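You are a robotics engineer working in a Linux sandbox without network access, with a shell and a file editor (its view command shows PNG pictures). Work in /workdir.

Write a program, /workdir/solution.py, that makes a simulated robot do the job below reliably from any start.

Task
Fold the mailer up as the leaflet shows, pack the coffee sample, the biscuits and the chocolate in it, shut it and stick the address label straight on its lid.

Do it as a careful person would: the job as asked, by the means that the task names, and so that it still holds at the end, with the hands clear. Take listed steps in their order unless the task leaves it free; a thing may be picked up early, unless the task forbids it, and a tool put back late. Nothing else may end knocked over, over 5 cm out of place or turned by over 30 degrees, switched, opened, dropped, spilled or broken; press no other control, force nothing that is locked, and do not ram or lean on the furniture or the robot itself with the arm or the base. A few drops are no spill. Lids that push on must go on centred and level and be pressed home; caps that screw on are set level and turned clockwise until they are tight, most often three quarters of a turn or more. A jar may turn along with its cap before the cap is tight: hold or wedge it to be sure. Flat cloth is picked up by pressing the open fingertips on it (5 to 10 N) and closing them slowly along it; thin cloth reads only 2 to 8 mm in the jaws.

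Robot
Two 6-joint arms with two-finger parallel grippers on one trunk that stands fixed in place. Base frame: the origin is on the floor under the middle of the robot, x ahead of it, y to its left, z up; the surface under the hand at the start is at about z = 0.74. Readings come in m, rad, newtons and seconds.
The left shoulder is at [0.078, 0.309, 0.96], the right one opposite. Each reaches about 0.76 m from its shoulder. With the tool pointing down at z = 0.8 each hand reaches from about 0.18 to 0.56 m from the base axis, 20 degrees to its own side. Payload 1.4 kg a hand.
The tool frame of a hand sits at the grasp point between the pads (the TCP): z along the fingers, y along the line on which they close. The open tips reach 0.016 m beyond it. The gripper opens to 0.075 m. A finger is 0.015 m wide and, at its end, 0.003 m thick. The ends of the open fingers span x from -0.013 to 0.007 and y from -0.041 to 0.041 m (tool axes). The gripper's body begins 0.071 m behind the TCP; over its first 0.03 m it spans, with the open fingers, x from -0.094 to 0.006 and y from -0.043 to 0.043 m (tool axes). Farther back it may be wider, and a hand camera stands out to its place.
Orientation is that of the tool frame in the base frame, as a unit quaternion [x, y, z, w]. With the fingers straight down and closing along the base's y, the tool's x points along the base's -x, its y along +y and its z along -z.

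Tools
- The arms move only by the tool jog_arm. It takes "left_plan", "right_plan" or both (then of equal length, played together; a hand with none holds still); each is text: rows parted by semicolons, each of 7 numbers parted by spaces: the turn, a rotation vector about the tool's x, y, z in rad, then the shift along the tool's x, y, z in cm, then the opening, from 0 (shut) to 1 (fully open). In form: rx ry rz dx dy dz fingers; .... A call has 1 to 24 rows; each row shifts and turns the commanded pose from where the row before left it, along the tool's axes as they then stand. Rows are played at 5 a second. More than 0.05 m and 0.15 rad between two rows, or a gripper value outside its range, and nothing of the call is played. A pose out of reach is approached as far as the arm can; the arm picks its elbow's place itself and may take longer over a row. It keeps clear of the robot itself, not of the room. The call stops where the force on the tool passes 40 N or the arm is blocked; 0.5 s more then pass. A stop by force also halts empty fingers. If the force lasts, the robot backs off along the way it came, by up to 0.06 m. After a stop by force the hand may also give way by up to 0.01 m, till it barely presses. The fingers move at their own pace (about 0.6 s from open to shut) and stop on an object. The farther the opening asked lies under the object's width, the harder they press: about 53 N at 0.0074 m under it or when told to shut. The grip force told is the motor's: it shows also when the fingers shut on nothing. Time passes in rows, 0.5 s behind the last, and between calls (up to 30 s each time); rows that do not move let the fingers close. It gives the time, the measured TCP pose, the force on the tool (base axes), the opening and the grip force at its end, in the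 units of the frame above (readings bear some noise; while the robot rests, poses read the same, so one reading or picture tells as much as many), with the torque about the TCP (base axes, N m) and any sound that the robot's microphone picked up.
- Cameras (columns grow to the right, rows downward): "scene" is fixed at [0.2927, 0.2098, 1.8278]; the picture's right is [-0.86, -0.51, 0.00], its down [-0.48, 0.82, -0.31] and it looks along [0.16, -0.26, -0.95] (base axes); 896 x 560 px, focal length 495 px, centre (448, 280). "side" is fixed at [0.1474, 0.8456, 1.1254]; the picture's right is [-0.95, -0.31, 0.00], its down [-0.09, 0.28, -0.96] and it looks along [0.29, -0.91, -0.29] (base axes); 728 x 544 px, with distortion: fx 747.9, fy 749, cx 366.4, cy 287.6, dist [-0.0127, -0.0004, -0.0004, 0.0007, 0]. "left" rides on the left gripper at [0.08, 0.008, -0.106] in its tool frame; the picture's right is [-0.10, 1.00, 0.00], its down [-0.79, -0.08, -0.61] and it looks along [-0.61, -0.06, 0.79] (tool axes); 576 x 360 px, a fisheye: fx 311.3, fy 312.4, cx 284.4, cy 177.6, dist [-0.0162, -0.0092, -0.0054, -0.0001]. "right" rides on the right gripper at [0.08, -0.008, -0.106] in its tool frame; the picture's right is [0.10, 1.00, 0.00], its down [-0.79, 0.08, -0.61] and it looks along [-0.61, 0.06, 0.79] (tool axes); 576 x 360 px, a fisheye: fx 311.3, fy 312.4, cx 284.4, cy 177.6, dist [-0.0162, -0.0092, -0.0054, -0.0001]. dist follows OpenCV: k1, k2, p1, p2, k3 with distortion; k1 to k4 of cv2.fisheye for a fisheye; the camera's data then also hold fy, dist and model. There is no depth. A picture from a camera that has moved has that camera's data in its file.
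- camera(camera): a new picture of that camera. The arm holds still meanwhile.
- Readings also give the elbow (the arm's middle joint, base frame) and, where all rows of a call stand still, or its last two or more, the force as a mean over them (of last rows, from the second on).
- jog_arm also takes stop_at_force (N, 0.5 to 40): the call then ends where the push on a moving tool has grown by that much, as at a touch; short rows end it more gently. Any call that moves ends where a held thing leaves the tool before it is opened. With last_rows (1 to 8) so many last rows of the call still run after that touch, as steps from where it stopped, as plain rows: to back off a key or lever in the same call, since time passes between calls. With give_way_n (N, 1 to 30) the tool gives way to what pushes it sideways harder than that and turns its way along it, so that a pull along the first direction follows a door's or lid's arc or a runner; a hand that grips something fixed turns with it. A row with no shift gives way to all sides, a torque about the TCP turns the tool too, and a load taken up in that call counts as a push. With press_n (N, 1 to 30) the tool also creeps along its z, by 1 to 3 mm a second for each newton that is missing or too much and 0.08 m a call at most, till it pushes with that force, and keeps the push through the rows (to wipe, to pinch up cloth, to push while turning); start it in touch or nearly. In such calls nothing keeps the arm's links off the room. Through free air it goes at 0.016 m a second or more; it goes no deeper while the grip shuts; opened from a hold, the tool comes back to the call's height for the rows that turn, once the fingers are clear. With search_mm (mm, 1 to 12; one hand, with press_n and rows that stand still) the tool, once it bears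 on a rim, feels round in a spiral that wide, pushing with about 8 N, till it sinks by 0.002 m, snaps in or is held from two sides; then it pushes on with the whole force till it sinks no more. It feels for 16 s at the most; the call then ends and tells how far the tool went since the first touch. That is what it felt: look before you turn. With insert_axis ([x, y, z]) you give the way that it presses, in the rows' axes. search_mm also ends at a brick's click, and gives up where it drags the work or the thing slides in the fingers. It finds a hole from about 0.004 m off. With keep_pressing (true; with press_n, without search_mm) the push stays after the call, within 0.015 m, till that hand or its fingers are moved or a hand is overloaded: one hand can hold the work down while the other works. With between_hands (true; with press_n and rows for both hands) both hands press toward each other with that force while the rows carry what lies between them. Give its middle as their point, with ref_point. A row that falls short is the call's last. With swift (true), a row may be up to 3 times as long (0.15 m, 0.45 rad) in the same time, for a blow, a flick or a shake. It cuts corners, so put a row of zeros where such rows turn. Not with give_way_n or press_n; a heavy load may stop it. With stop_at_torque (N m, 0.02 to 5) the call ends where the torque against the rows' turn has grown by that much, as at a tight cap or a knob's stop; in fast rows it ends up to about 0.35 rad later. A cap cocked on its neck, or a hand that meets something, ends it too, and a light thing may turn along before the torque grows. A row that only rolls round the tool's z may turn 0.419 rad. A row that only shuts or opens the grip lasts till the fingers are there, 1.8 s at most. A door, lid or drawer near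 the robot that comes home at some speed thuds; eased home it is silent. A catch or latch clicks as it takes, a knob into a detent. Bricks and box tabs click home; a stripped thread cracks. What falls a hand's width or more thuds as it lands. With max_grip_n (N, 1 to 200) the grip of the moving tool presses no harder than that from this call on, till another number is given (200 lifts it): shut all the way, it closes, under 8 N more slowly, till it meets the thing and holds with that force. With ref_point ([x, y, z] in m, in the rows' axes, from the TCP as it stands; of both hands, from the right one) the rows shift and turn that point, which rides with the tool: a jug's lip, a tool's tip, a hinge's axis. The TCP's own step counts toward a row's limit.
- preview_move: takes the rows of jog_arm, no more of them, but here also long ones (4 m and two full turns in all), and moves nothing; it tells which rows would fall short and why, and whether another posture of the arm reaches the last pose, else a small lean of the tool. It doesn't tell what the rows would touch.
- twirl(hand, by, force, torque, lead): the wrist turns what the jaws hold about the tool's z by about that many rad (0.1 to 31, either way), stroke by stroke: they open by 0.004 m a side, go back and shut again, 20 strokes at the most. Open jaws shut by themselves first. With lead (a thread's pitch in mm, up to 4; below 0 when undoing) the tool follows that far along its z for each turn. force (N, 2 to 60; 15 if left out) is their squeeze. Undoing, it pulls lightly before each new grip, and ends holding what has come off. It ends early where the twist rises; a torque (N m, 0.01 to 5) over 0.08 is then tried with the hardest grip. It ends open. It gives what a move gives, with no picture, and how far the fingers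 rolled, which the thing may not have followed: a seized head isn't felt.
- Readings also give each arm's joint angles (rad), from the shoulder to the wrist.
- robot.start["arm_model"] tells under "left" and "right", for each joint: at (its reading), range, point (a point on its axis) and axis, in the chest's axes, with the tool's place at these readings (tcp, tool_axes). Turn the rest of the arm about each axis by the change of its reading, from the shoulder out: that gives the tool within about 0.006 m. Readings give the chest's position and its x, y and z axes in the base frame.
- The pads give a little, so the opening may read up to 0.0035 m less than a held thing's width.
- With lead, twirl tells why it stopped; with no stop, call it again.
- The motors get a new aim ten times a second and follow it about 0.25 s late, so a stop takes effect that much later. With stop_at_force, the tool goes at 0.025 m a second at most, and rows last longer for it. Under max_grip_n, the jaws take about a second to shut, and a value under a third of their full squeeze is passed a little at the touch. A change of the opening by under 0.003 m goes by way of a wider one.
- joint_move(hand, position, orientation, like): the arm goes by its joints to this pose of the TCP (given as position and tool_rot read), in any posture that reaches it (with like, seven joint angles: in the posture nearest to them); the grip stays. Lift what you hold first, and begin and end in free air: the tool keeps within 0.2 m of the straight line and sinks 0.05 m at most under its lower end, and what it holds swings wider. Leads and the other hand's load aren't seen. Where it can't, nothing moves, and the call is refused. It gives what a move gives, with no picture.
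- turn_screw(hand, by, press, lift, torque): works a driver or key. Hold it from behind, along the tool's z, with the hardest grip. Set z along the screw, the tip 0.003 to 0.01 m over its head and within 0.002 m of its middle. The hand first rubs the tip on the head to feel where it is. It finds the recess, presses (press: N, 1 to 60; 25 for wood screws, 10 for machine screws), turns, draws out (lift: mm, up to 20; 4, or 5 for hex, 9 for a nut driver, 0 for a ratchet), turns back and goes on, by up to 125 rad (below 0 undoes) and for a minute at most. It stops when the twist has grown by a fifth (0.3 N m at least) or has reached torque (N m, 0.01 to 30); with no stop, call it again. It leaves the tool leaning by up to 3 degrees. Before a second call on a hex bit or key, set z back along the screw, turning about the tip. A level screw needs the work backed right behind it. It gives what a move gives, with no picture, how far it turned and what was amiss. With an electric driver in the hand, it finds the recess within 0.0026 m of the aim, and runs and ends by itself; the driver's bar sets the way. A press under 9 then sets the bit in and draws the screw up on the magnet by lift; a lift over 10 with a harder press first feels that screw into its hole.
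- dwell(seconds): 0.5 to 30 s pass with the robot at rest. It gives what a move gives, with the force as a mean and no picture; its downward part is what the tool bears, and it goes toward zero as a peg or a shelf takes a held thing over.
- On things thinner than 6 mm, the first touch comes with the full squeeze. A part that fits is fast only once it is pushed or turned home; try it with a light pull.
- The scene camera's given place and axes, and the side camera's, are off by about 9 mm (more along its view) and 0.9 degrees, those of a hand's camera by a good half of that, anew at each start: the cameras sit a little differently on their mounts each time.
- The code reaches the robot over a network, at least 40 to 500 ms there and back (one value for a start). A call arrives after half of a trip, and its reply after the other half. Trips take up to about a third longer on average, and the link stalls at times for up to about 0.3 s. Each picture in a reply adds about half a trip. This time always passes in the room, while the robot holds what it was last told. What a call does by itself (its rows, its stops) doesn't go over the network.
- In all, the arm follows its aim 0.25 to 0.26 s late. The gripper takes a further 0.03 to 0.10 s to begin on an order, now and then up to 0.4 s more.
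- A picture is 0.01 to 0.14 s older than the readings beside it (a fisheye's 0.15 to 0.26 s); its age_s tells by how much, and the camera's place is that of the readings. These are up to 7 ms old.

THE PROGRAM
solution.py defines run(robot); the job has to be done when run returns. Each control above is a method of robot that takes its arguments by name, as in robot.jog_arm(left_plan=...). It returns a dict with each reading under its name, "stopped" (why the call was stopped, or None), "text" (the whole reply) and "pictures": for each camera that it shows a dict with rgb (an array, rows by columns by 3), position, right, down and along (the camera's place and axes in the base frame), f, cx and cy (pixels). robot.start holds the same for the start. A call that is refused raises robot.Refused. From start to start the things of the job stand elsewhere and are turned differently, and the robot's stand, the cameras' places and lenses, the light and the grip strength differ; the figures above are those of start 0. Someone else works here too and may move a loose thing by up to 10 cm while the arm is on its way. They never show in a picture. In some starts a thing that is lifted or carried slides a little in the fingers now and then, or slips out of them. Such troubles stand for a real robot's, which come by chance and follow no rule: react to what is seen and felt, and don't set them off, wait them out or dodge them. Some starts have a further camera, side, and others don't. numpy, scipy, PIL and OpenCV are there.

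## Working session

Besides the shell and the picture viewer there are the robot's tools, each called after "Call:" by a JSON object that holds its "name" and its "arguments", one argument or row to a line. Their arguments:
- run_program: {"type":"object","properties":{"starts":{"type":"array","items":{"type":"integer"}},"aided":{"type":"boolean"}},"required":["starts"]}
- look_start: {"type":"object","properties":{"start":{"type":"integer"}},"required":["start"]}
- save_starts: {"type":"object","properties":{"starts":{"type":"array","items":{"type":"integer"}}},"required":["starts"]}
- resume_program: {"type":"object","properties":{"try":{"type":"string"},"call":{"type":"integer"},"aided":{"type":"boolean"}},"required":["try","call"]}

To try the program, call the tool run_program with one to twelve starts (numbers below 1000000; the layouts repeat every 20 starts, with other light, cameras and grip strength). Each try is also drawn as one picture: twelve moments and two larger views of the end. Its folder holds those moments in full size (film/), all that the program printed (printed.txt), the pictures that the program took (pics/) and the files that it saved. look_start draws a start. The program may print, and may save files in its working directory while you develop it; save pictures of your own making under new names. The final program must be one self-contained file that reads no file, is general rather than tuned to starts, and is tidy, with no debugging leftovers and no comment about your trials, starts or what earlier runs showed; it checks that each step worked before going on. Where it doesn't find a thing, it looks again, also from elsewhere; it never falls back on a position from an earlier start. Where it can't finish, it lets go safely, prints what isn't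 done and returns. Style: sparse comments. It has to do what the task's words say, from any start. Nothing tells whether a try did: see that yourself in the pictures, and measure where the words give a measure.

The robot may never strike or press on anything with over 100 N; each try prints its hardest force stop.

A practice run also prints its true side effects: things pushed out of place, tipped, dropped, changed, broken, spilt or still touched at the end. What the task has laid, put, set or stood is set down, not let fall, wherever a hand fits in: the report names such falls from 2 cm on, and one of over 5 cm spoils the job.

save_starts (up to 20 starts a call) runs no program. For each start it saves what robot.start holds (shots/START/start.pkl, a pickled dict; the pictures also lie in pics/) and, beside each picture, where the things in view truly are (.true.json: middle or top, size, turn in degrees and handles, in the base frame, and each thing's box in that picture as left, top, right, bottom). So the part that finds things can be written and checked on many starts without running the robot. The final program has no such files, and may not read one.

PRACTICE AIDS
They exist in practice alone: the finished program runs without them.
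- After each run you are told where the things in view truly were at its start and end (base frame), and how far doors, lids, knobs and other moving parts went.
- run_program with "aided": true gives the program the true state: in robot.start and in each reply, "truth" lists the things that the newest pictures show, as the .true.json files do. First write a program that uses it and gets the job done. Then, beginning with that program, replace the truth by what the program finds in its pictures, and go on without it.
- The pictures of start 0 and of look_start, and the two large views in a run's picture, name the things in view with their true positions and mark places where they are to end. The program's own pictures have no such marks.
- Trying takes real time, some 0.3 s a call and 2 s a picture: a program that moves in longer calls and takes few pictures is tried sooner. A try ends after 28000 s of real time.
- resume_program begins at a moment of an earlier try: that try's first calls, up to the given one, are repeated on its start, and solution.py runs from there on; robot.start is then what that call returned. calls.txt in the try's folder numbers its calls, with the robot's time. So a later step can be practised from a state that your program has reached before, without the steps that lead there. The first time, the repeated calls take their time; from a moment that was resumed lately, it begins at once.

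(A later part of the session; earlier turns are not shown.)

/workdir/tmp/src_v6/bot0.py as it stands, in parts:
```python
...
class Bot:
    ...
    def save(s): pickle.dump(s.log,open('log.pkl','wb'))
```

Call:
{"name": "run_program", "arguments": {
  "starts": [140,142,144,146,148,151,153,155,157,159],
  "aided": false
}}

```text
start 140: the program ran to its end; ended at 1447 s after 1535 calls; force stops 0; side effects: none; picture: runs/089_start140/film.png
truly, at the start (base frame, m): mailer middle [0.339, -0.143, 0.741], turned -95.0 degrees; coffee sample middle [0.573, 0.112, 0.756], turned 2.0 degrees; mailer inside top [0.343, -0.143, 0.743], turned -95.0 degrees; biscuits middle [0.581, 0.207, 0.756], turned -7.0 degrees; chocolate middle [0.577, 0.299, 0.756], turned 1.0 degrees; address label middle [0.425, -0.49, 0.815], turned -104.0 degrees; green t-shirt middle [0.503, 0.483, 0.784]; mailer front wall middle [0.245, -0.134, 0.741], turned to 0.0 degrees (shut 90.0, open 0.0); mailer right front ear middle [0.236, -0.25, 0.741], turned to -0.0 degrees (shut 90.0, open 0.0); mailer right outer wall middle [0.327, -0.271, 0.741], turned to -0.0 degrees (shut 90.0, open 0.0); mailer right wall top middle [0.324, -0.31, 0.741], turned to 0.0 degrees (shut 90.0, open 0.0); mailer back wall middle [0.433, -0.152, 0.741], turned to -0.0 degrees (shut 90.0, open 0.0); mailer left front ear middle [0.257, -0.019, 0.741], turned to -0.0 degrees (shut 90.0, open 0.0); mailer right back ear middle [0.421, -0.267, 0.741], turned to 0.0 degrees (shut 90.0, open 0.0); mailer left outer wall middle [0.351, -0.014, 0.741], turned to -0.0 degrees (shut 90.0, open 0.0); mailer right inner wall middle [0.32, -0.348, 0.741], turned to 0.0 degrees (shut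 90.0, open 0.0)
truly, at the end (base frame, m): mailer middle [0.379, -0.036, 0.741], turned -92.0 degrees; coffee sample middle [0.376, -0.032, 0.767], turned -89.0 degrees; mailer inside top [0.383, -0.036, 0.743], turned -92.0 degrees; biscuits middle [0.378, -0.035, 0.751], turned -90.0 degrees; chocolate middle [0.375, -0.031, 0.784], turned -90.0 degrees; address label middle [0.389, -0.037, 0.812], turned -90.0 degrees; label feeder middle [0.465, -0.5, 0.777], turned -105.0 degrees; green t-shirt middle [0.503, 0.483, 0.784]; mailer right wall top middle [0.377, -0.126, 0.813], turned to 79.2 degrees (shut 90.0, open 0.0); mailer right front ear middle [0.345, -0.125, 0.775], turned to 89.5 degrees (shut 90.0, open 0.0); mailer right outer wall middle [0.377, -0.129, 0.777], turned to 89.7 degrees (shut 90.0, open 0.0); mailer right inner wall middle [0.377, -0.122, 0.779], turned to 100.1 degrees (shut 90.0, open 0.0); mailer right lid wing middle [0.381, -0.116, 0.784], turned to 93.3 degrees (shut 90.0, open 0.0); mailer right back ear middle [0.41, -0.127, 0.776], turned to 89.5 degrees (shut 90.0, open 0.0); mailer left wall top middle [0.382, 0.054, 0.813], turned to 80.2 degrees (shut 90.0, open 0.0); mailer left front ear middle [0.35, 0.055, 0.775], turned to 89.5 degrees (shut 90.0, open 0.0)
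truly, parts that move: mailer front wall turns from 90 (shut) to 0 (open) degrees: 0 at the start, 0 to 161.9 on the way, 91.1 at the end; mailer right front ear turns from 90 (shut) to 0 (open) degrees: -0 at the start, -78.9 to 161.6 on the way, 89.5 at the end; mailer right outer wall turns from 90 (shut) to 0 (open) degrees: -0 at the start, -0 to 90.3 on the way, 89.7 at the end; mailer right wall top turns from 90 (shut) to 0 (open) degrees: 0 at the start, 0 to 86.6 on the way, 79.2 at the end; mailer back wall turns from 90 (shut) to 0 (open) degrees: -0 at the start, -0.5 to 92.3 on the way, 88.9 at the end; mailer left front ear turns from 90 (shut) to 0 (open) degrees: -0 at the start, -78.9 to 161.1 on the way, 89.5 at the end; mailer right back ear turns from 90 (shut) to 0 (open) degrees: 0 at the start, 0 to 172 on the way, 89.5 at the end; mailer left outer wall turns from 90 (shut) to 0 (open) degrees: -0 at the start, -0.8 to 90.3 on the way, 89.7 at the end
Stopped: the label is not to be seen.
Not done: stick the label on.

start 142: the program ran to its end; ended at 1326 s after 1392 calls; force stops 0; side effects: none; picture: runs/089_start142/film.png
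truly, at the start (base frame, m): mailer middle [0.31, -0.223, 0.741], turned -116.0 degrees; coffee sample middle [0.422, 0.21, 0.756], turned -101.0 degrees; mailer inside top [0.314, -0.225, 0.743], turned -116.0 degrees; biscuits middle [0.513, 0.182, 0.756], turned -110.0 degrees; chocolate middle [0.603, 0.166, 0.756], turned -102.0 degrees; address label middle [0.403, -0.541, 0.815], turned -65.0 degrees; green t-shirt middle [0.453, 0.433, 0.784]; mailer front wall middle [0.225, -0.182, 0.741], turned to 0.0 degrees (shut 90.0, open 0.0); mailer left front ear middle [0.277, -0.078, 0.741], turned to -0.0 degrees (shut 90.0, open 0.0); mailer left outer wall middle [0.367, -0.108, 0.741], turned to -0.0 degrees (shut 90.0, open 0.0); mailer right front ear middle [0.175, -0.287, 0.741], turned to -0.0 degrees (shut 90.0, open 0.0); mailer back wall middle [0.395, -0.265, 0.741], turned to -0.0 degrees (shut 90.0, open 0.0); mailer right outer wall middle [0.253, -0.339, 0.741], turned to -0.0 degrees (shut 90.0, open 0.0); mailer left wall top middle [0.384, -0.073, 0.741], turned to 0.0 degrees (shut 90.0, open 0.0); mailer left back ear middle [0.445, -0.16, 0.741], turned to 0.0 degrees (shut 90.0, open 0.0); mailer right wall top middle [0.236, -0.374, 0.741], turned to 0.0 degrees (shut 90.0, open 0.0)
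truly, at the end (base frame, m): mailer middle [0.381, -0.039, 0.741], turned -83.0 degrees; coffee sample middle [0.378, -0.039, 0.751], turned 98.0 degrees; mailer inside top [0.385, -0.039, 0.743], turned -83.0 degrees; biscuits middle [0.38, -0.037, 0.768], turned 98.0 degrees; chocolate middle [0.381, -0.039, 0.784], turned 97.0 degrees; address label middle [0.39, -0.039, 0.812], turned -82.0 degrees; green t-shirt middle [0.453, 0.433, 0.784]; label feeder middle [0.44, -0.524, 0.777], turned -65.0 degrees; mailer right wall top middle [0.393, -0.129, 0.813], turned to 83.2 degrees (shut 90.0, open 0.0); mailer right outer wall middle [0.393, -0.132, 0.777], turned to 89.6 degrees (shut 90.0, open 0.0); mailer right inner wall middle [0.392, -0.125, 0.778], turned to 96.2 degrees (shut 90.0, open 0.0); mailer right lid wing middle [0.395, -0.118, 0.784], turned to 95.2 degrees (shut 90.0, open 0.0); mailer right back ear middle [0.425, -0.124, 0.776], turned to 89.5 degrees (shut 90.0, open 0.0); gift goods board middle [0.514, 0.186, 0.744], turned -105.0 degrees; mailer left wall top middle [0.37, 0.05, 0.813], turned to 83.7 degrees (shut 90.0, open 0.0); mailer front wall middle [0.323, -0.047, 0.777], turned to 91.1 degrees (shut 90.0, open 0.0)
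truly, parts that move: mailer front wall turns from 90 (shut) to 0 (open) degrees: 0 at the start, 0 to 161.4 on the way, 91.1 at the end; mailer left front ear turns from 90 (shut) to 0 (open) degrees: -0 at the start, -78.2 to 158 on the way, 89.5 at the end; mailer left outer wall turns from 90 (shut) to 0 (open) degrees: -0 at the start, -1.6 to 90.3 on the way, 89.6 at the end; mailer right front ear turns from 90 (shut) to 0 (open) degrees: -0 at the start, -78.2 to 163.9 on the way, 89.5 at the end; mailer back wall turns from 90 (shut) to 0 (open) degrees: -0 at the start, -0.3 to 92.3 on the way, 89.4 at the end; mailer right outer wall turns from 90 (shut) to 0 (open) degrees: -0 at the start, -0.9 to 90.4 on the way, 89.6 at the end; mailer left wall top turns from 90 (shut) to 0 (open) degrees: 0 at the start, -0.2 to 88.8 on the way, 83.7 at the end; mailer left back ear turns from 90 (shut) to 0 (open) degrees: 0 at the start, 0 to 172 on the way, 89.5 at the end

start 144: the program ran to its end; ended at 1542 s after 1497 calls; force stops 1, the hardest at 40 N; side effects: none; picture: runs/089_start144/film.png
truly, at the start (base frame, m): mailer middle [0.418, -0.133, 0.741], turned -85.0 degrees; coffee sample middle [0.406, 0.259, 0.756], turned -80.0 degrees; mailer inside top [0.422, -0.133, 0.743], turned -85.0 degrees; biscuits middle [0.501, 0.266, 0.756], turned -89.0 degrees; chocolate middle [0.592, 0.283, 0.756], turned -81.0 degrees; address label middle [0.516, -0.45, 0.815], turned -82.0 degrees; mailer front wall middle [0.324, -0.141, 0.741], turned to 0.0 degrees (shut 90.0, open 0.0); mailer right front ear middle [0.335, -0.257, 0.741], turned to -0.0 degrees (shut 90.0, open 0.0); mailer right outer wall middle [0.429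, -0.262, 0.741], turned to -0.0 degrees (shut 90.0, open 0.0); mailer left front ear middle [0.315, -0.025, 0.741], turned to -0.0 degrees (shut 90.0, open 0.0); mailer right wall top middle [0.432, -0.3, 0.741], turned to 0.0 degrees (shut 90.0, open 0.0); mailer back wall middle [0.512, -0.125, 0.741], turned to -0.0 degrees (shut 90.0, open 0.0); mailer left outer wall middle [0.407, -0.005, 0.741], turned to -0.0 degrees (shut 90.0, open 0.0); mailer right back ear middle [0.52, -0.241, 0.741], turned to 0.0 degrees (shut 90.0, open 0.0); mailer right inner wall middle [0.435, -0.338, 0.741], turned to 0.0 degrees (shut 90.0, open 0.0); mailer left wall top middle [0.403, 0.034, 0.741], turned to 0.0 degrees (shut 90.0, open 0.0)
truly, at the end (base frame, m): mailer middle [0.38, -0.028, 0.741], turned -99.0 degrees; coffee sample middle [0.384, -0.019, 0.751], turned 83.0 degrees; mailer inside top [0.384, -0.029, 0.743], turned -99.0 degrees; biscuits middle [0.384, -0.022, 0.768], turned 82.0 degrees; chocolate middle [0.384, -0.024, 0.784], turned 83.0 degrees; address label middle [0.386, -0.028, 0.812], turned -97.0 degrees; mailer right wall top middle [0.367, -0.117, 0.813], turned to 79.4 degrees (shut 90.0, open 0.0); gift goods board middle [0.501, 0.27, 0.744], turned -84.0 degrees; label feeder middle [0.556, -0.444, 0.777], turned -82.0 degrees; green t-shirt middle [0.553, 0.533, 0.784]; mailer right outer wall middle [0.366, -0.12, 0.777], turned to 89.7 degrees (shut 90.0, open 0.0); mailer right inner wall middle [0.367, -0.113, 0.779], turned to 100.0 degrees (shut 90.0, open 0.0); mailer right lid wing middle [0.371, -0.107, 0.784], turned to 95.1 degrees (shut 90.0, open 0.0); mailer right back ear middle [0.399, -0.122, 0.776], turned to 89.5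 degrees (shut 90.0, open 0.0); mailer left wall top middle [0.394, 0.061, 0.813], turned to 80.1 degrees (shut 90.0, open 0.0); mailer left front ear middle [0.363, 0.066, 0.775], turned to 89.5 degrees (shut 90.0, open 0.0)
truly, parts that move: mailer front wall turns from 90 (shut) to 0 (open) degrees: 0 at the start, 0 to 161.9 on the way, 91.1 at the end; mailer right front ear turns from 90 (shut) to 0 (open) degrees: -0 at the start, -78.8 to 156.4 on the way, 89.5 at the end; mailer right outer wall turns from 90 (shut) to 0 (open) degrees: -0 at the start, -0.3 to 90.3 on the way, 89.7 at the end; mailer left front ear turns from 90 (shut) to 0 (open) degrees: -0 at the start, -78.8 to 163.6 on the way, 89.5 at the end; mailer right wall top turns from 90 (shut) to 0 (open) degrees: 0 at the start, 0 to 86.9 on the way, 79.4 at the end; mailer back wall turns from 90 (shut) to 0 (open) degrees: -0 at the start, -0.1 to 92.3 on the way, 89.4 at the end; mailer left outer wall turns from 90 (shut) to 0 (open) degrees: -0 at the start, -3.2 to 90.3 on the way, 89.7 at the end; mailer right back ear turns from 90 (shut) to 0 (open) degrees: 0 at the start, 0 to 172 on the way, 89.5 at the end

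start 146: the program ran to its end; ended at 1947 s after 1464 calls; force stops 0; side effects: gift board was pushed out of place; picture: runs/089_start146/film.png
truly, at the start (base frame, m): mailer middle [0.3, -0.075, 0.741], turned -123.0 degrees; coffee sample middle [0.523, 0.312, 0.756], turned -99.0 degrees; mailer inside top [0.303, -0.077, 0.743], turned -123.0 degrees; biscuits middle [0.615, 0.287, 0.756], turned -108.0 degrees; chocolate middle [0.707, 0.274, 0.756], turned -100.0 degrees; address label middle [0.381, -0.434, 0.815], turned -83.0 degrees; green t-shirt middle [0.453, 0.533, 0.784]; mailer back wall middle [0.379, -0.126, 0.741], turned to -0.0 degrees (shut 90.0, open 0.0); mailer right outer wall middle [0.23, -0.184, 0.741], turned to -0.0 degrees (shut 90.0, open 0.0); mailer right back ear middle [0.315, -0.224, 0.741], turned to 0.0 degrees (shut 90.0, open 0.0); mailer right wall top middle [0.209, -0.217, 0.741], turned to 0.0 degrees (shut 90.0, open 0.0); mailer front wall middle [0.22, -0.025, 0.741], turned to 0.0 degrees (shut 90.0, open 0.0); mailer right front ear middle [0.158, -0.123, 0.741], turned to -0.0 degrees (shut 90.0, open 0.0); mailer lid middle [0.457, -0.176, 0.741], turned to -0.0 degrees (shut 90.0, open 0.0); mailer right inner wall middle [0.189, -0.249, 0.741], turned to 0.0 degrees (shut 90.0, open 0.0); mailer left back ear middle [0.441, -0.027, 0.741], turned to 0.0 degrees (shut 90.0, open 0.0)
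truly, at the end (base frame, m): mailer middle [0.378, -0.029, 0.741], turned -88.0 degrees; coffee sample middle [0.375, -0.025, 0.751], turned 97.0 degrees; mailer inside top [0.382, -0.029, 0.743], turned -88.0 degrees; biscuits middle [0.376, -0.027, 0.768], turned 97.0 degrees; chocolate middle [0.382, -0.028, 0.784], turned 94.0 degrees; address label middle [0.383, -0.032, 0.812], turned -88.0 degrees; label feeder middle [0.421, -0.429, 0.777], turned -83.0 degrees; green t-shirt middle [0.453, 0.533, 0.784]; mailer right wall top middle [0.382, -0.119, 0.813], turned to 80.3 degrees (shut 90.0, open 0.0); gift goods board middle [0.5, 0.31, 0.744], turned -102.0 degrees; mailer right front ear middle [0.35, -0.121, 0.775], turned to 89.5 degrees (shut 90.0, open 0.0); mailer right outer wall middle [0.382, -0.123, 0.777], turned to 89.7 degrees (shut 90.0, open 0.0); mailer right inner wall middle [0.382, -0.116, 0.779], turned to 99.0 degrees (shut 90.0, open 0.0); mailer right lid wing middle [0.385, -0.108, 0.784], turned to 96.8 degrees (shut 90.0, open 0.0); mailer right back ear middle [0.415, -0.118, 0.776], turned to 89.5 degrees (shut 90.0, open 0.0); mailer left wall top middle [0.374, 0.061, 0.813], turned to 79.6 degrees (shut 90.0, open 0.0)
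truly, parts that move: mailer back wall turns from 90 (shut) to 0 (open) degrees: -0 at the start, -0.4 to 92.3 on the way, 89.4 at the end; mailer right outer wall turns from 90 (shut) to 0 (open) degrees: -0 at the start, -0 to 90.3 on the way, 89.7 at the end; mailer right back ear turns from 90 (shut) to 0 (open) degrees: 0 at the start, 0 to 172 on the way, 89.5 at the end; mailer right wall top turns from 90 (shut) to 0 (open) degrees: 0 at the start, 0 to 87.1 on the way, 80.3 at the end; mailer front wall turns from 90 (shut) to 0 (open) degrees: 0 at the start, 0 to 161.9 on the way, 91 at the end; mailer right front ear turns from 90 (shut) to 0 (open) degrees: -0 at the start, -78.8 to 157.8 on the way, 89.5 at the end; mailer lid turns from 90 (shut) to 0 (open) degrees: -0 at the start, -2.7 to 99 on the way, 92.9 at the end; mailer right inner wall turns from 90 (shut) to 0 (open) degrees: 0 at the start, 0 to 113 on the way, 99 at the end

start 148: the program ran to its end; ended at 1262 s after 1394 calls; force stops 0; side effects: none; picture: runs/089_start148/film.png
truly, at the start (base frame, m): mailer middle [0.344, -0.008, 0.741], turned -109.0 degrees; coffee sample middle [0.327, 0.375, 0.756], turned -90.0 degrees; mailer inside top [0.348, -0.009, 0.743], turned -109.0 degrees; biscuits middle [0.421, 0.364, 0.756], turned -99.0 degrees; chocolate middle [0.513, 0.365, 0.756], turned -91.0 degrees; address label middle [0.43, -0.347, 0.815], turned -95.0 degrees; mailer front wall middle [0.255, 0.022, 0.741], turned to 0.0 degrees (shut 90.0, open 0.0); mailer right front ear middle [0.219, -0.088, 0.741], turned to -0.0 degrees (shut 90.0, open 0.0); mailer right outer wall middle [0.303, -0.13, 0.741], turned to -0.0 degrees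 (shut 90.0, open 0.0); mailer right wall top middle [0.291, -0.167, 0.741], turned to 0.0 degrees (shut 90.0, open 0.0); mailer left front ear middle [0.293, 0.132, 0.741], turned to -0.0 degrees (shut 90.0, open 0.0); mailer back wall middle [0.434, -0.038, 0.741], turned to -0.0 degrees (shut 90.0, open 0.0); mailer left outer wall middle [0.386, 0.114, 0.741], turned to -0.0 degrees (shut 90.0, open 0.0); mailer right back ear middle [0.396, -0.148, 0.741], turned to 0.0 degrees (shut 90.0, open 0.0); mailer right inner wall middle [0.279, -0.203, 0.741], turned to 0.0 degrees (shut 90.0, open 0.0); mailer left wall top middle [0.398, 0.151, 0.741], turned to 0.0 degrees (shut 90.0, open 0.0)
truly, at the end (base frame, m): mailer middle [0.374, -0.035, 0.741], turned -94.0 degrees; coffee sample middle [0.375, -0.033, 0.751], turned 87.0 degrees; mailer inside top [0.378, -0.035, 0.743], turned -94.0 degrees; biscuits middle [0.374, -0.032, 0.768], turned 88.0 degrees; chocolate middle [0.375, -0.032, 0.784], turned 89.0 degrees; address label middle [0.383, -0.036, 0.812], turned -92.0 degrees; gift goods board middle [0.421, 0.368, 0.744], turned -94.0 degrees; label feeder middle [0.471, -0.351, 0.777], turned -95.0 degrees; mailer right wall top middle [0.368, -0.125, 0.813], turned to 81.1 degrees (shut 90.0, open 0.0); green t-shirt middle [0.453, 0.633, 0.784]; mailer right front ear middle [0.336, -0.123, 0.775], turned to 89.5 degrees (shut 90.0, open 0.0); mailer right outer wall middle [0.368, -0.128, 0.777], turned to 89.7 degrees (shut 90.0, open 0.0); mailer right inner wall middle [0.368, -0.121, 0.779], turned to 98.3 degrees (shut 90.0, open 0.0); mailer right lid wing middle [0.372, -0.115, 0.784], turned to 93.6 degrees (shut 90.0, open 0.0); mailer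 right back ear middle [0.401, -0.127, 0.776], turned to 89.5 degrees (shut 90.0, open 0.0); mailer left wall top middle [0.38, 0.055, 0.813], turned to 81.7 degrees (shut 90.0, open 0.0)
truly, parts that move: mailer front wall turns from 90 (shut) to 0 (open) degrees: 0 at the start, 0 to 161.4 on the way, 91.1 at the end; mailer right front ear turns from 90 (shut) to 0 (open) degrees: -0 at the start, -78.3 to 163 on the way, 89.5 at the end; mailer right outer wall turns from 90 (shut) to 0 (open) degrees: -0 at the start, -0 to 90.4 on the way, 89.7 at the end; mailer right wall top turns from 90 (shut) to 0 (open) degrees: 0 at the start, 0 to 88.4 on the way, 81.1 at the end; mailer left front ear turns from 90 (shut) to 0 (open) degrees: -0 at the start, -78.3 to 162 on the way, 89.5 at the end; mailer back wall turns from 90 (shut) to 0 (open) degrees: -0 at the start, -0.4 to 92.3 on the way, 89.4 at the end; mailer left outer wall turns from 90 (shut) to 0 (open) degrees: -0 at the start, -0 to 90.3 on the way, 89.7 at the end; mailer right back ear turns from 90 (shut) to 0 (open) degrees: 0 at the start, 0 to 172 on the way, 89.5 at the end

start 151: the program ran to its end; ended at 919 s after 998 calls; force stops 0; side effects: none; picture: runs/089_start151/film.png
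truly, at the start (base frame, m): mailer middle [0.346, -0.016, 0.741], turned -73.0 degrees; coffee sample middle [0.522, 0.393, 0.756], turned -93.0 degrees; mailer inside top [0.35, -0.015, 0.743], turned -73.0 degrees; biscuits middle [0.616, 0.378, 0.756], turned -102.0 degrees; chocolate middle [0.708, 0.374, 0.756], turned -94.0 degrees; address label middle [0.42, -0.34, 0.815], turned -62.0 degrees; mailer right front ear middle [0.292, -0.155, 0.741], turned to -0.0 degrees (shut 90.0, open 0.0); mailer right outer wall middle [0.385, -0.139, 0.741], turned to -0.0 degrees (shut 90.0, open 0.0); mailer front wall middle [0.256, -0.044, 0.741], turned to 0.0 degrees (shut 90.0, open 0.0); mailer right wall top middle [0.396, -0.176, 0.741], turned to 0.0 degrees (shut 90.0, open 0.0); mailer right back ear middle [0.47, -0.099, 0.741], turned to 0.0 degrees (shut 90.0, open 0.0); green t-shirt middle [0.453, 0.633, 0.784]; mailer back wall middle [0.436, 0.012, 0.741], turned to -0.0 degrees (shut 90.0, open 0.0); mailer right inner wall middle [0.408, -0.213, 0.741], turned to 0.0 degrees (shut 90.0, open 0.0); mailer left front ear middle [0.222, 0.067, 0.741], turned to -0.0 degrees (shut 90.0, open 0.0); mailer left outer wall middle [0.308, 0.107, 0.741], turned to -0.0 degrees (shut 90.0, open 0.0)
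truly, at the end (base frame, m): mailer middle [0.342, -0.041, 0.741], turned -90.0 degrees; coffee sample middle [0.342, -0.042, 0.751], turned 90.0 degrees; mailer inside top [0.346, -0.041, 0.743], turned -90.0 degrees; biscuits middle [0.616, 0.378, 0.756], turned -102.0 degrees; chocolate middle [0.708, 0.374, 0.756], turned -94.0 degrees; address label middle [0.42, -0.34, 0.815], turned -62.0 degrees; label feeder middle [0.456, -0.321, 0.777], turned -62.0 degrees; mailer right lid wing middle [0.416, -0.149, 0.869], turned to 0.1 degrees (shut 90.0, open 0.0); mailer right wall top middle [0.342, -0.131, 0.813], turned to 81.0 degrees (shut 90.0, open 0.0); green t-shirt middle [0.453, 0.633, 0.784]; mailer right front ear middle [0.309, -0.131, 0.776], turned to 89.5 degrees (shut 90.0, open 0.0); mailer right outer wall middle [0.342, -0.134, 0.777], turned to 89.7 degrees (shut 90.0, open 0.0); mailer right inner wall middle [0.342, -0.127, 0.779], turned to 98.3 degrees (shut 90.0, open 0.0); mailer right back ear middle [0.378, -0.131, 0.778], turned to 89.5 degrees (shut 90.0, open 0.0); mailer left lid wing middle [0.415, 0.068, 0.869], turned to 0.1 degrees (shut 90.0, open 0.0); mailer tuck flap middle [0.426, -0.041, 0.958], turned to 0.1 degrees (shut 90.0, open 0.0)
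truly, parts that move: mailer right front ear turns from 90 (shut) to 0 (open) degrees: -0 at the start, -77.5 to 158.8 on the way, 89.5 at the end; mailer right outer wall turns from 90 (shut) to 0 (open) degrees: -0 at the start, -0 to 90.3 on the way, 89.7 at the end; mailer front wall turns from 90 (shut) to 0 (open) degrees: 0 at the start, 0 to 161.2 on the way, 89.6 at the end; mailer right wall top turns from 90 (shut) to 0 (open) degrees: 0 at the start, 0 to 88.7 on the way, 81 at the end; mailer right back ear turns from 90 (shut) to 0 (open) degrees: 0 at the start, 0 to 172 on the way, 89.5 at the end; mailer back wall turns from 90 (shut) to 0 (open) degrees: -0 at the start, -0 to 92.3 on the way, 83.7 at the end; mailer right inner wall turns from 90 (shut) to 0 (open) degrees: 0 at the start, -0.1 to 110.9 on the way, 98.3 at the end; mailer left front ear turns from 90 (shut) to 0 (open) degrees: -0 at the start, -77.5 to 165.8 on the way, 89.5 at the end
Stopped: the biscuits is not packed (the left hand has no room (reach)).
Not done: pack the biscuits, pack the chocolate, shut the lid, stick the label on.

start 153: the program ran to its end; ended at 1600 s after 1387 calls; force stops 0; side effects: none; picture: runs/089_start153/film.png
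truly, at the start (base frame, m): mailer middle [0.343, -0.146, 0.741], turned -64.0 degrees; coffee sample middle [0.652, 0.213, 0.756], turned 88.0 degrees; mailer inside top [0.347, -0.144, 0.743], turned -64.0 degrees; biscuits middle [0.558, 0.226, 0.756], turned 79.0 degrees; chocolate middle [0.465, 0.228, 0.756], turned 87.0 degrees; address label middle [0.461, -0.471, 0.815], turned -87.0 degrees; mailer front wall middle [0.258, -0.187, 0.741], turned to 0.0 degrees (shut 90.0, open 0.0); mailer left inner wall middle [0.253, 0.039, 0.741], turned to 0.0 degrees (shut 90.0, open 0.0); mailer right outer wall middle [0.399, -0.262, 0.741], turned to -0.0 degrees (shut 90.0, open 0.0); mailer left wall top middle [0.27, 0.005, 0.741], turned to 0.0 degrees (shut 90.0, open 0.0); mailer left back ear middle [0.376, -0.001, 0.741], turned to 0.0 degrees (shut 90.0, open 0.0); mailer right front ear middle [0.31, -0.292, 0.741], turned to -0.0 degrees (shut 90.0, open 0.0); mailer left outer wall middle [0.287, -0.03, 0.741], turned to -0.0 degrees (shut 90.0, open 0.0); mailer back wall middle [0.428, -0.105, 0.741], turned to -0.0 degrees (shut 90.0, open 0.0); mailer right wall top middle [0.416, -0.297, 0.741], turned to 0.0 degrees (shut 90.0, open 0.0); mailer right back ear middle [0.478, -0.21, 0.741], turned to 0.0 degrees (shut 90.0, open 0.0)
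truly, at the end (base frame, m): mailer middle [0.376, -0.033, 0.741], turned -94.0 degrees; coffee sample middle [0.379, -0.033, 0.783], turned -93.0 degrees; mailer inside top [0.38, -0.033, 0.743], turned -94.0 degrees; biscuits middle [0.373, -0.028, 0.751], turned -93.0 degrees; chocolate middle [0.373, -0.033, 0.767], turned -94.0 degrees; address label middle [0.386, -0.034, 0.812], turned -94.0 degrees; green t-shirt middle [0.453, 0.483, 0.784]; label feeder middle [0.501, -0.469, 0.777], turned -87.0 degrees; mailer right wall top middle [0.37, -0.123, 0.813], turned to 77.7 degrees (shut 90.0, open 0.0); mailer right front ear middle [0.338, -0.121, 0.775], turned to 89.6 degrees (shut 90.0, open 0.0); mailer right outer wall middle [0.37, -0.126, 0.777], turned to 89.7 degrees (shut 90.0, open 0.0); mailer right inner wall middle [0.37, -0.119, 0.779], turned to 101.6 degrees (shut 90.0, open 0.0); mailer right lid wing middle [0.374, -0.113, 0.784], turned to 94.2 degrees (shut 90.0, open 0.0); mailer right back ear middle [0.403, -0.125, 0.776], turned to 89.5 degrees (shut 90.0, open 0.0); mailer left wall top middle [0.382, 0.057, 0.813], turned to 79.4 degrees (shut 90.0, open 0.0); mailer left front ear middle [0.35, 0.059, 0.775], turned to 89.5 degrees (shut 90.0, open 0.0)
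truly, parts that move: mailer front wall turns from 90 (shut) to 0 (open) degrees: 0 at the start, 0 to 161.7 on the way, 91 at the end; mailer left inner wall turns from 90 (shut) to 0 (open) degrees: 0 at the start, 0 to 111.2 on the way, 99.9 at the end; mailer right outer wall turns from 90 (shut) to 0 (open) degrees: -0 at the start, -0.5 to 90.3 on the way, 89.7 at the end; mailer left wall top turns from 90 (shut) to 0 (open) degrees: 0 at the start, 0 to 85.2 on the way, 79.4 at the end; mailer left back ear turns from 90 (shut) to 0 (open) degrees: 0 at the start, 0 to 172 on the way, 89.5 at the end; mailer right front ear turns from 90 (shut) to 0 (open) degrees: -0 at the start, -78.9 to 163.3 on the way, 89.6 at the end; mailer left outer wall turns from 90 (shut) to 0 (open) degrees: -0 at the start, -0 to 90.3 on the way, 89.7 at the end; mailer back wall turns from 90 (shut) to 0 (open) degrees: -0 at the start, -0.6 to 92.3 on the way, 89.5 at the end

start 155: the program ran to its end; ended at 1808 s after 1480 calls; force stops 0; side effects: none; picture: runs/089_start155/film.png
truly, at the start (base frame, m): mailer middle [0.329, -0.136, 0.741], turned -84.0 degrees; coffee sample middle [0.438, 0.277, 0.756], turned -78.0 degrees; mailer inside top [0.333, -0.135, 0.743], turned -84.0 degrees; biscuits middle [0.533, 0.286, 0.756], turned -87.0 degrees; chocolate middle [0.623, 0.305, 0.756], turned -79.0 degrees; address label middle [0.425, -0.427, 0.815], turned -112.0 degrees; mailer right outer wall middle [0.343, -0.264, 0.741], turned to -0.0 degrees (shut 90.0, open 0.0); mailer back wall middle [0.423, -0.126, 0.741], turned to -0.0 degrees (shut 90.0, open 0.0); mailer right back ear middle [0.434, -0.242, 0.741], turned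 to 0.0 degrees (shut 90.0, open 0.0); mailer front wall middle [0.236, -0.146, 0.741], turned to 0.0 degrees (shut 90.0, open 0.0); mailer right wall top middle [0.347, -0.303, 0.741], turned to 0.0 degrees (shut 90.0, open 0.0); mailer right front ear middle [0.249, -0.261, 0.741], turned to -0.0 degrees (shut 90.0, open 0.0); mailer right inner wall middle [0.351, -0.341, 0.741], turned to 0.0 degrees (shut 90.0, open 0.0); mailer left outer wall middle [0.316, -0.008, 0.741], turned to -0.0 degrees (shut 90.0, open 0.0); mailer lid middle [0.516, -0.116, 0.741], turned to -0.0 degrees (shut 90.0, open 0.0); mailer left back ear middle [0.41, -0.01, 0.741], turned to 0.0 degrees (shut 90.0, open 0.0)
truly, at the end (base frame, m): mailer middle [0.388, -0.03, 0.741], turned -97.0 degrees; coffee sample middle [0.382, -0.025, 0.767], turned 84.0 degrees; mailer inside top [0.392, -0.031, 0.743], turned -97.0 degrees; biscuits middle [0.389, -0.026, 0.751], turned 85.0 degrees; chocolate middle [0.384, -0.025, 0.784], turned 83.0 degrees; address label middle [0.399, -0.033, 0.812], turned -98.0 degrees; label feeder middle [0.462, -0.442, 0.777], turned -112.0 degrees; green t-shirt middle [0.453, 0.533, 0.784]; mailer right wall top middle [0.377, -0.12, 0.813], turned to 80.2 degrees (shut 90.0, open 0.0); mailer right front ear middle [0.346, -0.116, 0.775], turned to 89.5 degrees (shut 90.0, open 0.0); mailer right outer wall middle [0.377, -0.123, 0.777], turned to 89.7 degrees (shut 90.0, open 0.0); mailer right inner wall middle [0.378, -0.116, 0.779], turned to 99.1 degrees (shut 90.0, open 0.0); gift goods board middle [0.532, 0.29, 0.744], turned -82.0 degrees; mailer right lid wing middle [0.382, -0.109, 0.784], turned to 96.2 degrees (shut 90.0, open 0.0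); mailer right back ear middle [0.41, -0.124, 0.776], turned to 89.5 degrees (shut 90.0, open 0.0); mailer left wall top middle [0.399, 0.059, 0.813], turned to 85.2 degrees (shut 90.0, open 0.0)
truly, parts that move: mailer right outer wall turns from 90 (shut) to 0 (open) degrees: -0 at the start, -0.6 to 90.3 on the way, 89.7 at the end; mailer back wall turns from 90 (shut) to 0 (open) degrees: -0 at the start, -0.1 to 92.3 on the way, 89.4 at the end; mailer right back ear turns from 90 (shut) to 0 (open) degrees: 0 at the start, 0 to 172 on the way, 89.5 at the end; mailer front wall turns from 90 (shut) to 0 (open) degrees: 0 at the start, -0.4 to 161.6 on the way, 91.1 at the end; mailer right wall top turns from 90 (shut) to 0 (open) degrees: 0 at the start, 0 to 89.1 on the way, 80.2 at the end; mailer right front ear turns from 90 (shut) to 0 (open) degrees: -0 at the start, -78.8 to 159.8 on the way, 89.5 at the end; mailer right inner wall turns from 90 (shut) to 0 (open) degrees: 0 at the start, -0.1 to 110 on the way, 99.1 at the end; mailer left outer wall turns from 90 (shut) to 0 (open) degrees: -0 at the start, -0.1 to 90.4 on the way, 89.6 at the end

start 157: the program ran to its end; ended at 1470 s after 1503 calls; force stops 0; side effects: none; picture: runs/089_start157/film.png
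truly, at the start (base frame, m): mailer middle [0.341, -0.033, 0.741], turned -101.0 degrees; coffee sample middle [0.593, 0.288, 0.756], turned 88.0 degrees; mailer inside top [0.345, -0.034, 0.743], turned -101.0 degrees; biscuits middle [0.499, 0.302, 0.756], turned 79.0 degrees; chocolate middle [0.407, 0.305, 0.756], turned 87.0 degrees; address label middle [0.436, -0.362, 0.815], turned -101.0 degrees; mailer right outer wall middle [0.317, -0.16, 0.741], turned to -0.0 degrees (shut 90.0, open 0.0); mailer right wall top middle [0.309, -0.198, 0.741], turned to 0.0 degrees (shut 90.0, open 0.0); mailer right front ear middle [0.228, -0.13, 0.741], turned to -0.0 degrees (shut 90.0, open 0.0); mailer right back ear middle [0.41, -0.165, 0.741], turned to 0.0 degrees (shut 90.0, open 0.0); mailer front wall middle [0.249, -0.015, 0.741], turned to 0.0 degrees (shut 90.0, open 0.0); mailer right inner wall middle [0.302, -0.235, 0.741], turned to 0.0 degrees (shut 90.0, open 0.0); mailer back wall middle [0.434, -0.051, 0.741], turned to -0.0 degrees (shut 90.0, open 0.0); mailer right lid wing middle [0.504, -0.176, 0.741], turned to 0.0 degrees (shut 90.0, open 0.0); mailer lid middle [0.525, -0.069, 0.741], turned to -0.0 degrees (shut 90.0, open 0.0); mailer left outer wall middle [0.366, 0.093, 0.741], turned to -0.0 degrees (shut 90.0, open 0.0)
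truly, at the end (base frame, m): mailer middle [0.375, -0.034, 0.741], turned -95.0 degrees; coffee sample middle [0.379, -0.035, 0.783], turned -95.0 degrees; mailer inside top [0.379, -0.035, 0.743], turned -95.0 degrees; biscuits middle [0.373, -0.036, 0.751], turned 86.0 degrees; chocolate middle [0.376, -0.034, 0.767], turned -94.0 degrees; address label middle [0.386, -0.037, 0.812], turned -95.0 degrees; label feeder middle [0.476, -0.37, 0.777], turned -101.0 degrees; gift goods board middle [0.499, 0.298, 0.744], turned 84.0 degrees; mailer right wall top middle [0.368, -0.124, 0.813], turned to 80.6 degrees (shut 90.0, open 0.0); green t-shirt middle [0.503, 0.583, 0.784]; mailer right front ear middle [0.336, -0.122, 0.775], turned to 89.5 degrees (shut 90.0, open 0.0); mailer right outer wall middle [0.368, -0.128, 0.777], turned to 89.7 degrees (shut 90.0, open 0.0); mailer right inner wall middle [0.369, -0.12, 0.779], turned to 98.8 degrees (shut 90.0, open 0.0); mailer right lid wing middle [0.372, -0.115, 0.784], turned to 93.6 degrees (shut 90.0, open 0.0); mailer right back ear middle [0.401, -0.127, 0.776], turned to 89.5 degrees (shut 90.0, open 0.0); mailer left wall top middle [0.382, 0.056, 0.813], turned to 83.0 degrees (shut 90.0, open 0.0)
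truly, parts that move: mailer right outer wall turns from 90 (shut) to 0 (open) degrees: -0 at the start, -0 to 90.3 on the way, 89.7 at the end; mailer right wall top turns from 90 (shut) to 0 (open) degrees: 0 at the start, 0 to 88 on the way, 80.6 at the end; mailer right front ear turns from 90 (shut) to 0 (open) degrees: -0 at the start, -78.4 to 161.6 on the way, 89.5 at the end; mailer right back ear turns from 90 (shut) to 0 (open) degrees: 0 at the start, 0 to 172 on the way, 89.5 at the end; mailer front wall turns from 90 (shut) to 0 (open) degrees: 0 at the start, 0 to 161.5 on the way, 91.1 at the end; mailer right inner wall turns from 90 (shut) to 0 (open) degrees: 0 at the start, 0 to 110.5 on the way, 98.8 at the end; mailer back wall turns from 90 (shut) to 0 (open) degrees: -0 at the start, -0.3 to 92.3 on the way, 89.4 at the end; mailer right lid wing turns from 90 (shut) to 0 (open) degrees: 0 at the start, 0 to 170.7 on the way, 93.6 at the end

start 159: the program ran to its end; ended at 510 s after 592 calls; force stops 0; side effects: gift box left back ear is still touched; picture: runs/089_start159/film.png
truly, at the start (base frame, m): mailer middle [0.437, 0.015, 0.741], turned -64.0 degrees; coffee sample middle [0.433, 0.36, 0.756], turned -76.0 degrees; mailer inside top [0.44, 0.017, 0.743], turned -64.0 degrees; biscuits middle [0.527, 0.373, 0.756], turned -85.0 degrees; chocolate middle [0.617, 0.397, 0.756], turned -77.0 degrees; address label middle [0.506, -0.313, 0.815], turned -104.0 degrees; label feeder middle [0.546, -0.323, 0.777], turned -104.0 degrees; mailer right front ear middle [0.403, -0.13, 0.741], turned to -0.0 degrees (shut 90.0, open 0.0); mailer right inner wall middle [0.526, -0.171, 0.741], turned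 to 0.0 degrees (shut 90.0, open 0.0); mailer left inner wall middle [0.348, 0.201, 0.741], turned to 0.0 degrees (shut 90.0, open 0.0); gift goods board middle [0.527, 0.377, 0.744], turned -80.0 degrees; green t-shirt middle [0.552, 0.633, 0.784]; mailer right wall top middle [0.509, -0.136, 0.741], turned to 0.0 degrees (shut 90.0, open 0.0); mailer right outer wall middle [0.492, -0.101, 0.741], turned to -0.0 degrees (shut 90.0, open 0.0); mailer left wall top middle [0.364, 0.167, 0.741], turned to 0.0 degrees (shut 90.0, open 0.0); mailer front wall middle [0.352, -0.025, 0.741], turned to 0.0 degrees (shut 90.0, open 0.0)
truly, at the end (base frame, m): mailer middle [0.384, -0.032, 0.742], turned -86.0 degrees; coffee sample middle [0.433, 0.36, 0.756], turned -76.0 degrees; mailer inside top [0.388, -0.031, 0.743], turned -86.0 degrees; biscuits middle [0.527, 0.373, 0.756], turned -85.0 degrees; chocolate middle [0.617, 0.397, 0.756], turned -77.0 degrees; address label middle [0.506, -0.313, 0.815], turned -104.0 degrees; mailer left back ear middle [0.413, 0.061, 0.777], turned to 89.0 degrees (shut 90.0, open 0.0); mailer left front ear middle [0.343, 0.058, 0.777], turned to 83.7 degrees (shut 90.0, open 0.0); mailer left outer wall middle [0.375, 0.097, 0.742], turned to 0.2 degrees (shut 90.0, open 0.0); mailer left wall top middle [0.372, 0.136, 0.742], turned to 0.1 degrees (shut 90.0, open 0.0); mailer back wall middle [0.446, -0.027, 0.777], turned to 85.8 degrees (shut 90.0, open 0.0); mailer left lid wing middle [0.445, 0.082, 0.87], turned to 0.1 degrees (shut 90.0, open 0.0); mailer front wall middle [0.323, -0.036, 0.777], turned to 86.2 degrees (shut 90.0, open 0.0); mailer left inner wall middle [0.369, 0.174, 0.742], turned to 0.0 degrees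 (shut 90.0, open 0.0); mailer lid middle [0.453, -0.027, 0.87], turned to -0.2 degrees (shut 90.0, open 0.0); mailer right back ear middle [0.426, -0.117, 0.778], turned to 94.2 degrees (shut 90.0, open 0.0)
truly, parts that move: mailer right front ear turns from 90 (shut) to 0 (open) degrees: -0 at the start, -78.9 to 155.8 on the way, 86 at the end; mailer right inner wall turns from 90 (shut) to 0 (open) degrees: 0 at the start, -0.1 to 14.7 on the way, 9.4 at the end; mailer left inner wall turns from 90 (shut) to 0 (open) degrees: 0 at the start, 0 to 0 on the way, 0 at the end; mailer right wall top turns from 90 (shut) to 0 (open) degrees: 0 at the start, -0.1 to 95.3 on the way, 92.5 at the end; mailer right outer wall turns from 90 (shut) to 0 (open) degrees: -0 at the start, -0 to 90.4 on the way, 63.9 at the end; mailer left wall top turns from 90 (shut) to 0 (open) degrees: 0 at the start, 0 to 0.1 on the way, 0.1 at the end; mailer front wall turns from 90 (shut) to 0 (open) degrees: 0 at the start, 0 to 161.6 on the way, 86.2 at the end; mailer left outer wall turns from 90 (shut) to 0 (open) degrees: -0 at the start, -0 to 11 on the way, 0.2 at the end
Stopped: a move ended early: the arm has no room.
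The hands could not be taken clear.
Not done: fold the mailer up, pack the coffee sample, pack the biscuits, pack the chocolate, shut the lid, stick the label on.
```

```bash
cd /workdir; cp solution.py tmp/final_089.py; for d in runs/089_*; do echo "$d | $(tail -1 $d/calls.txt) | $(cat $d/printed.txt | tr '\n' ' ' | cut -c1-300)"; done
```

```text
runs/089_start140 | 1535 1446.8 s jog_arm | Stopped: the label is not to be seen. Not done: stick the label on. 
runs/089_start142 | 1392 1325.8 s camera | 
runs/089_start144 | 1497 1542.1 s camera | 
runs/089_start146 | 1464 1946.9 s camera | 
runs/089_start148 | 1394 1261.9 s camera | 
runs/089_start151 | 998 919.1 s camera | Stopped: the biscuits is not packed (the left hand has no room (reach)). Not done: pack the biscuits, pack the chocolate, shut the lid, stick the label on. 
runs/089_start153 | 1387 1599.8 s camera | 
runs/089_start155 | 1480 1807.5 s camera | 
runs/089_start157 | 1503 1469.5 s camera | 
runs/089_start159 | 592 510.1 s preview_move | Stopped: a move ended early: the arm has no room. The hands could not be taken clear. Not done: fold the mailer up, pack the coffee sample, pack the biscuits, pack the chocolate, shut the lid, stick the label on. 
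```

```bash
cd /workdir; cmp solution.py tmp/final_089.py && echo same; ls runs/089_start140/film | tail -4; python3 - <<'EOF'
import glob
from PIL import Image, ImageDraw
ds = sorted(glob.glob('/workdir/runs/089_*'))
M = Image.new('RGB', (4 * 500, 3 * 375))
for k, d in enumerate(ds):
    im = Image.open(sorted(glob.glob(d + '/film/*.png') + glob.glob(d + '/film/*.jpg'))[-1]).convert('RGB').resize((500, 375), Image.LANCZOS)
    ImageDraw.Draw(im).text((5, 360), d[-3:], fill=(255, 0, 0)); M.paste(im, (k % 4 * 500, k // 4 * 375))
M.save('/workdir/tmp/m.png')
EOF
```

```text
same
08_1421s.png
09_1425s.png
10_1438s.png
11_1447s.png
```

View /workdir/tmp/m.png

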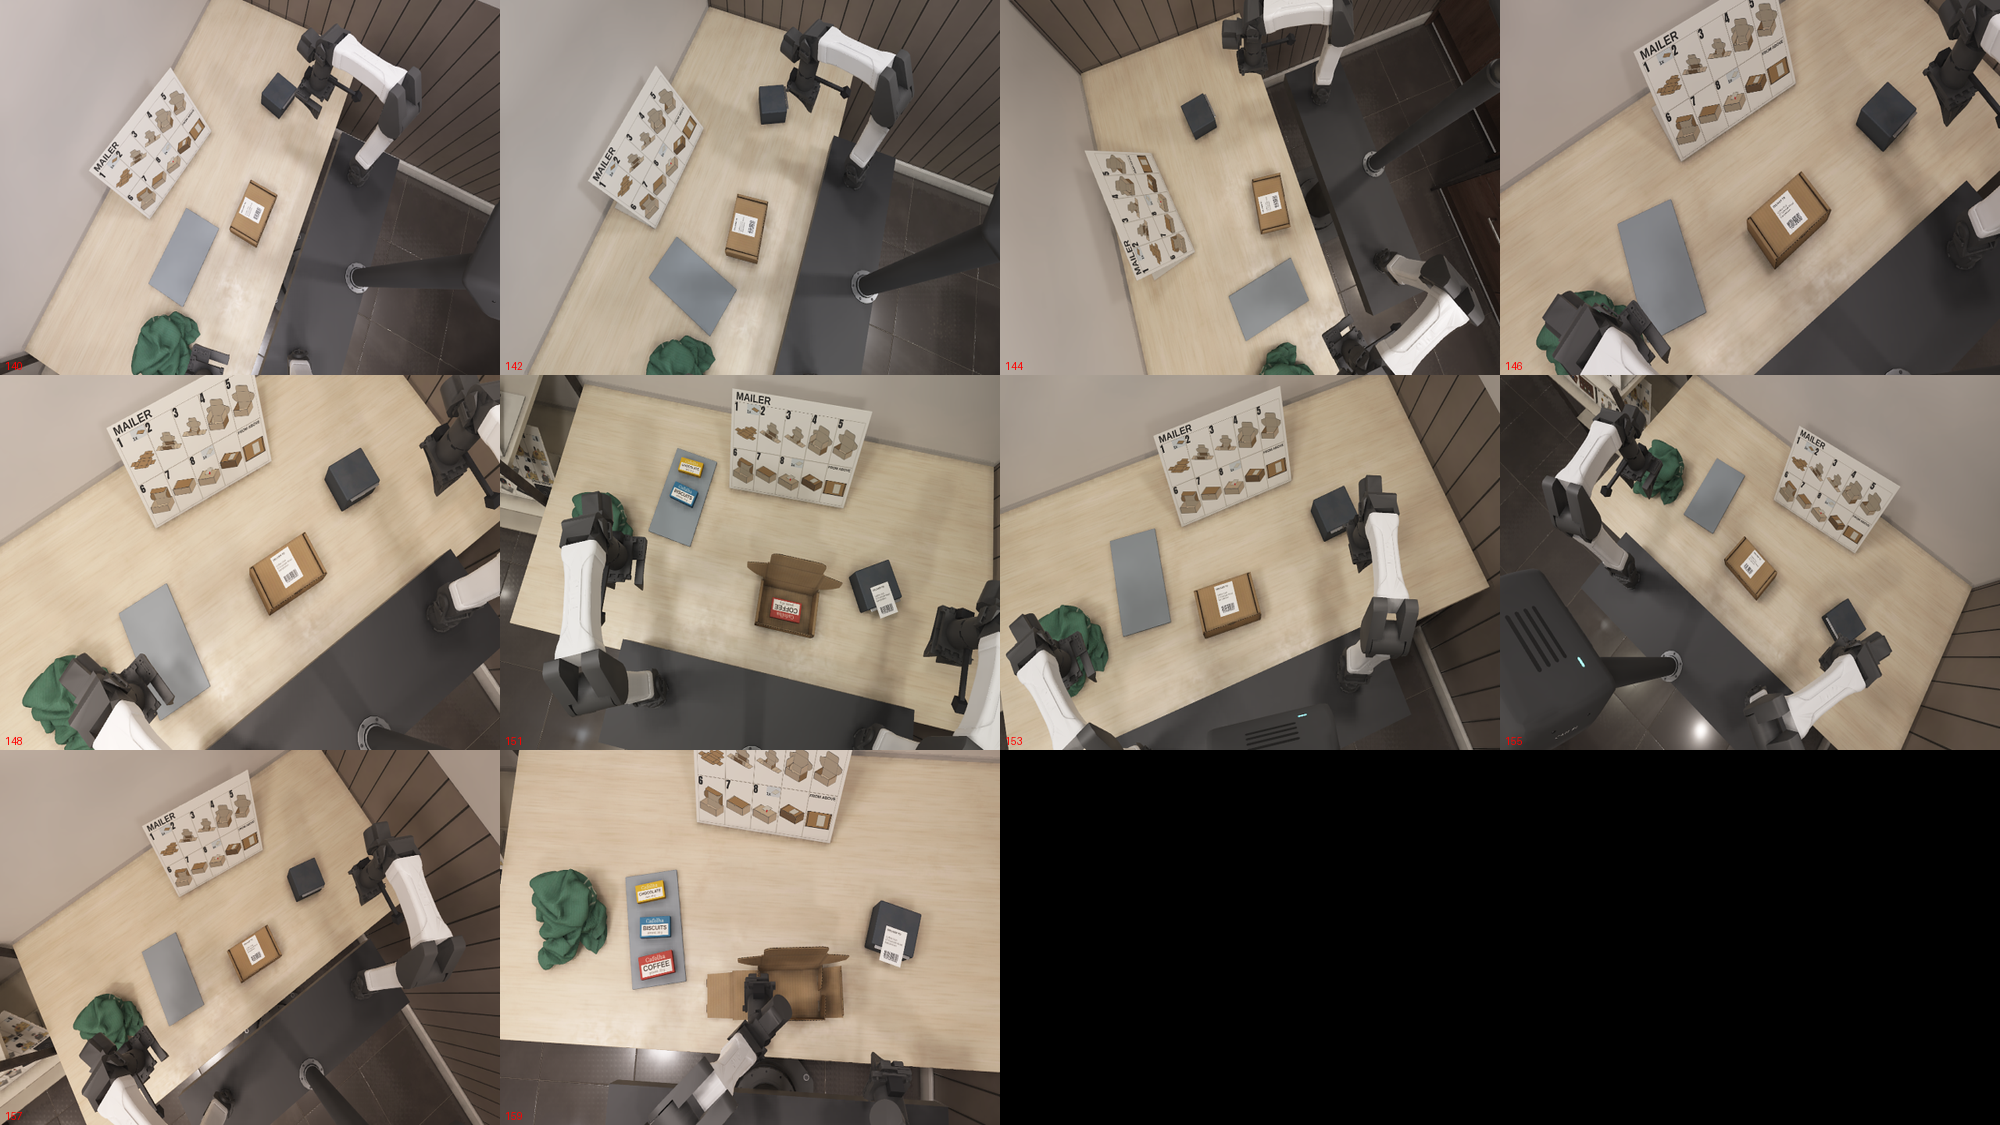

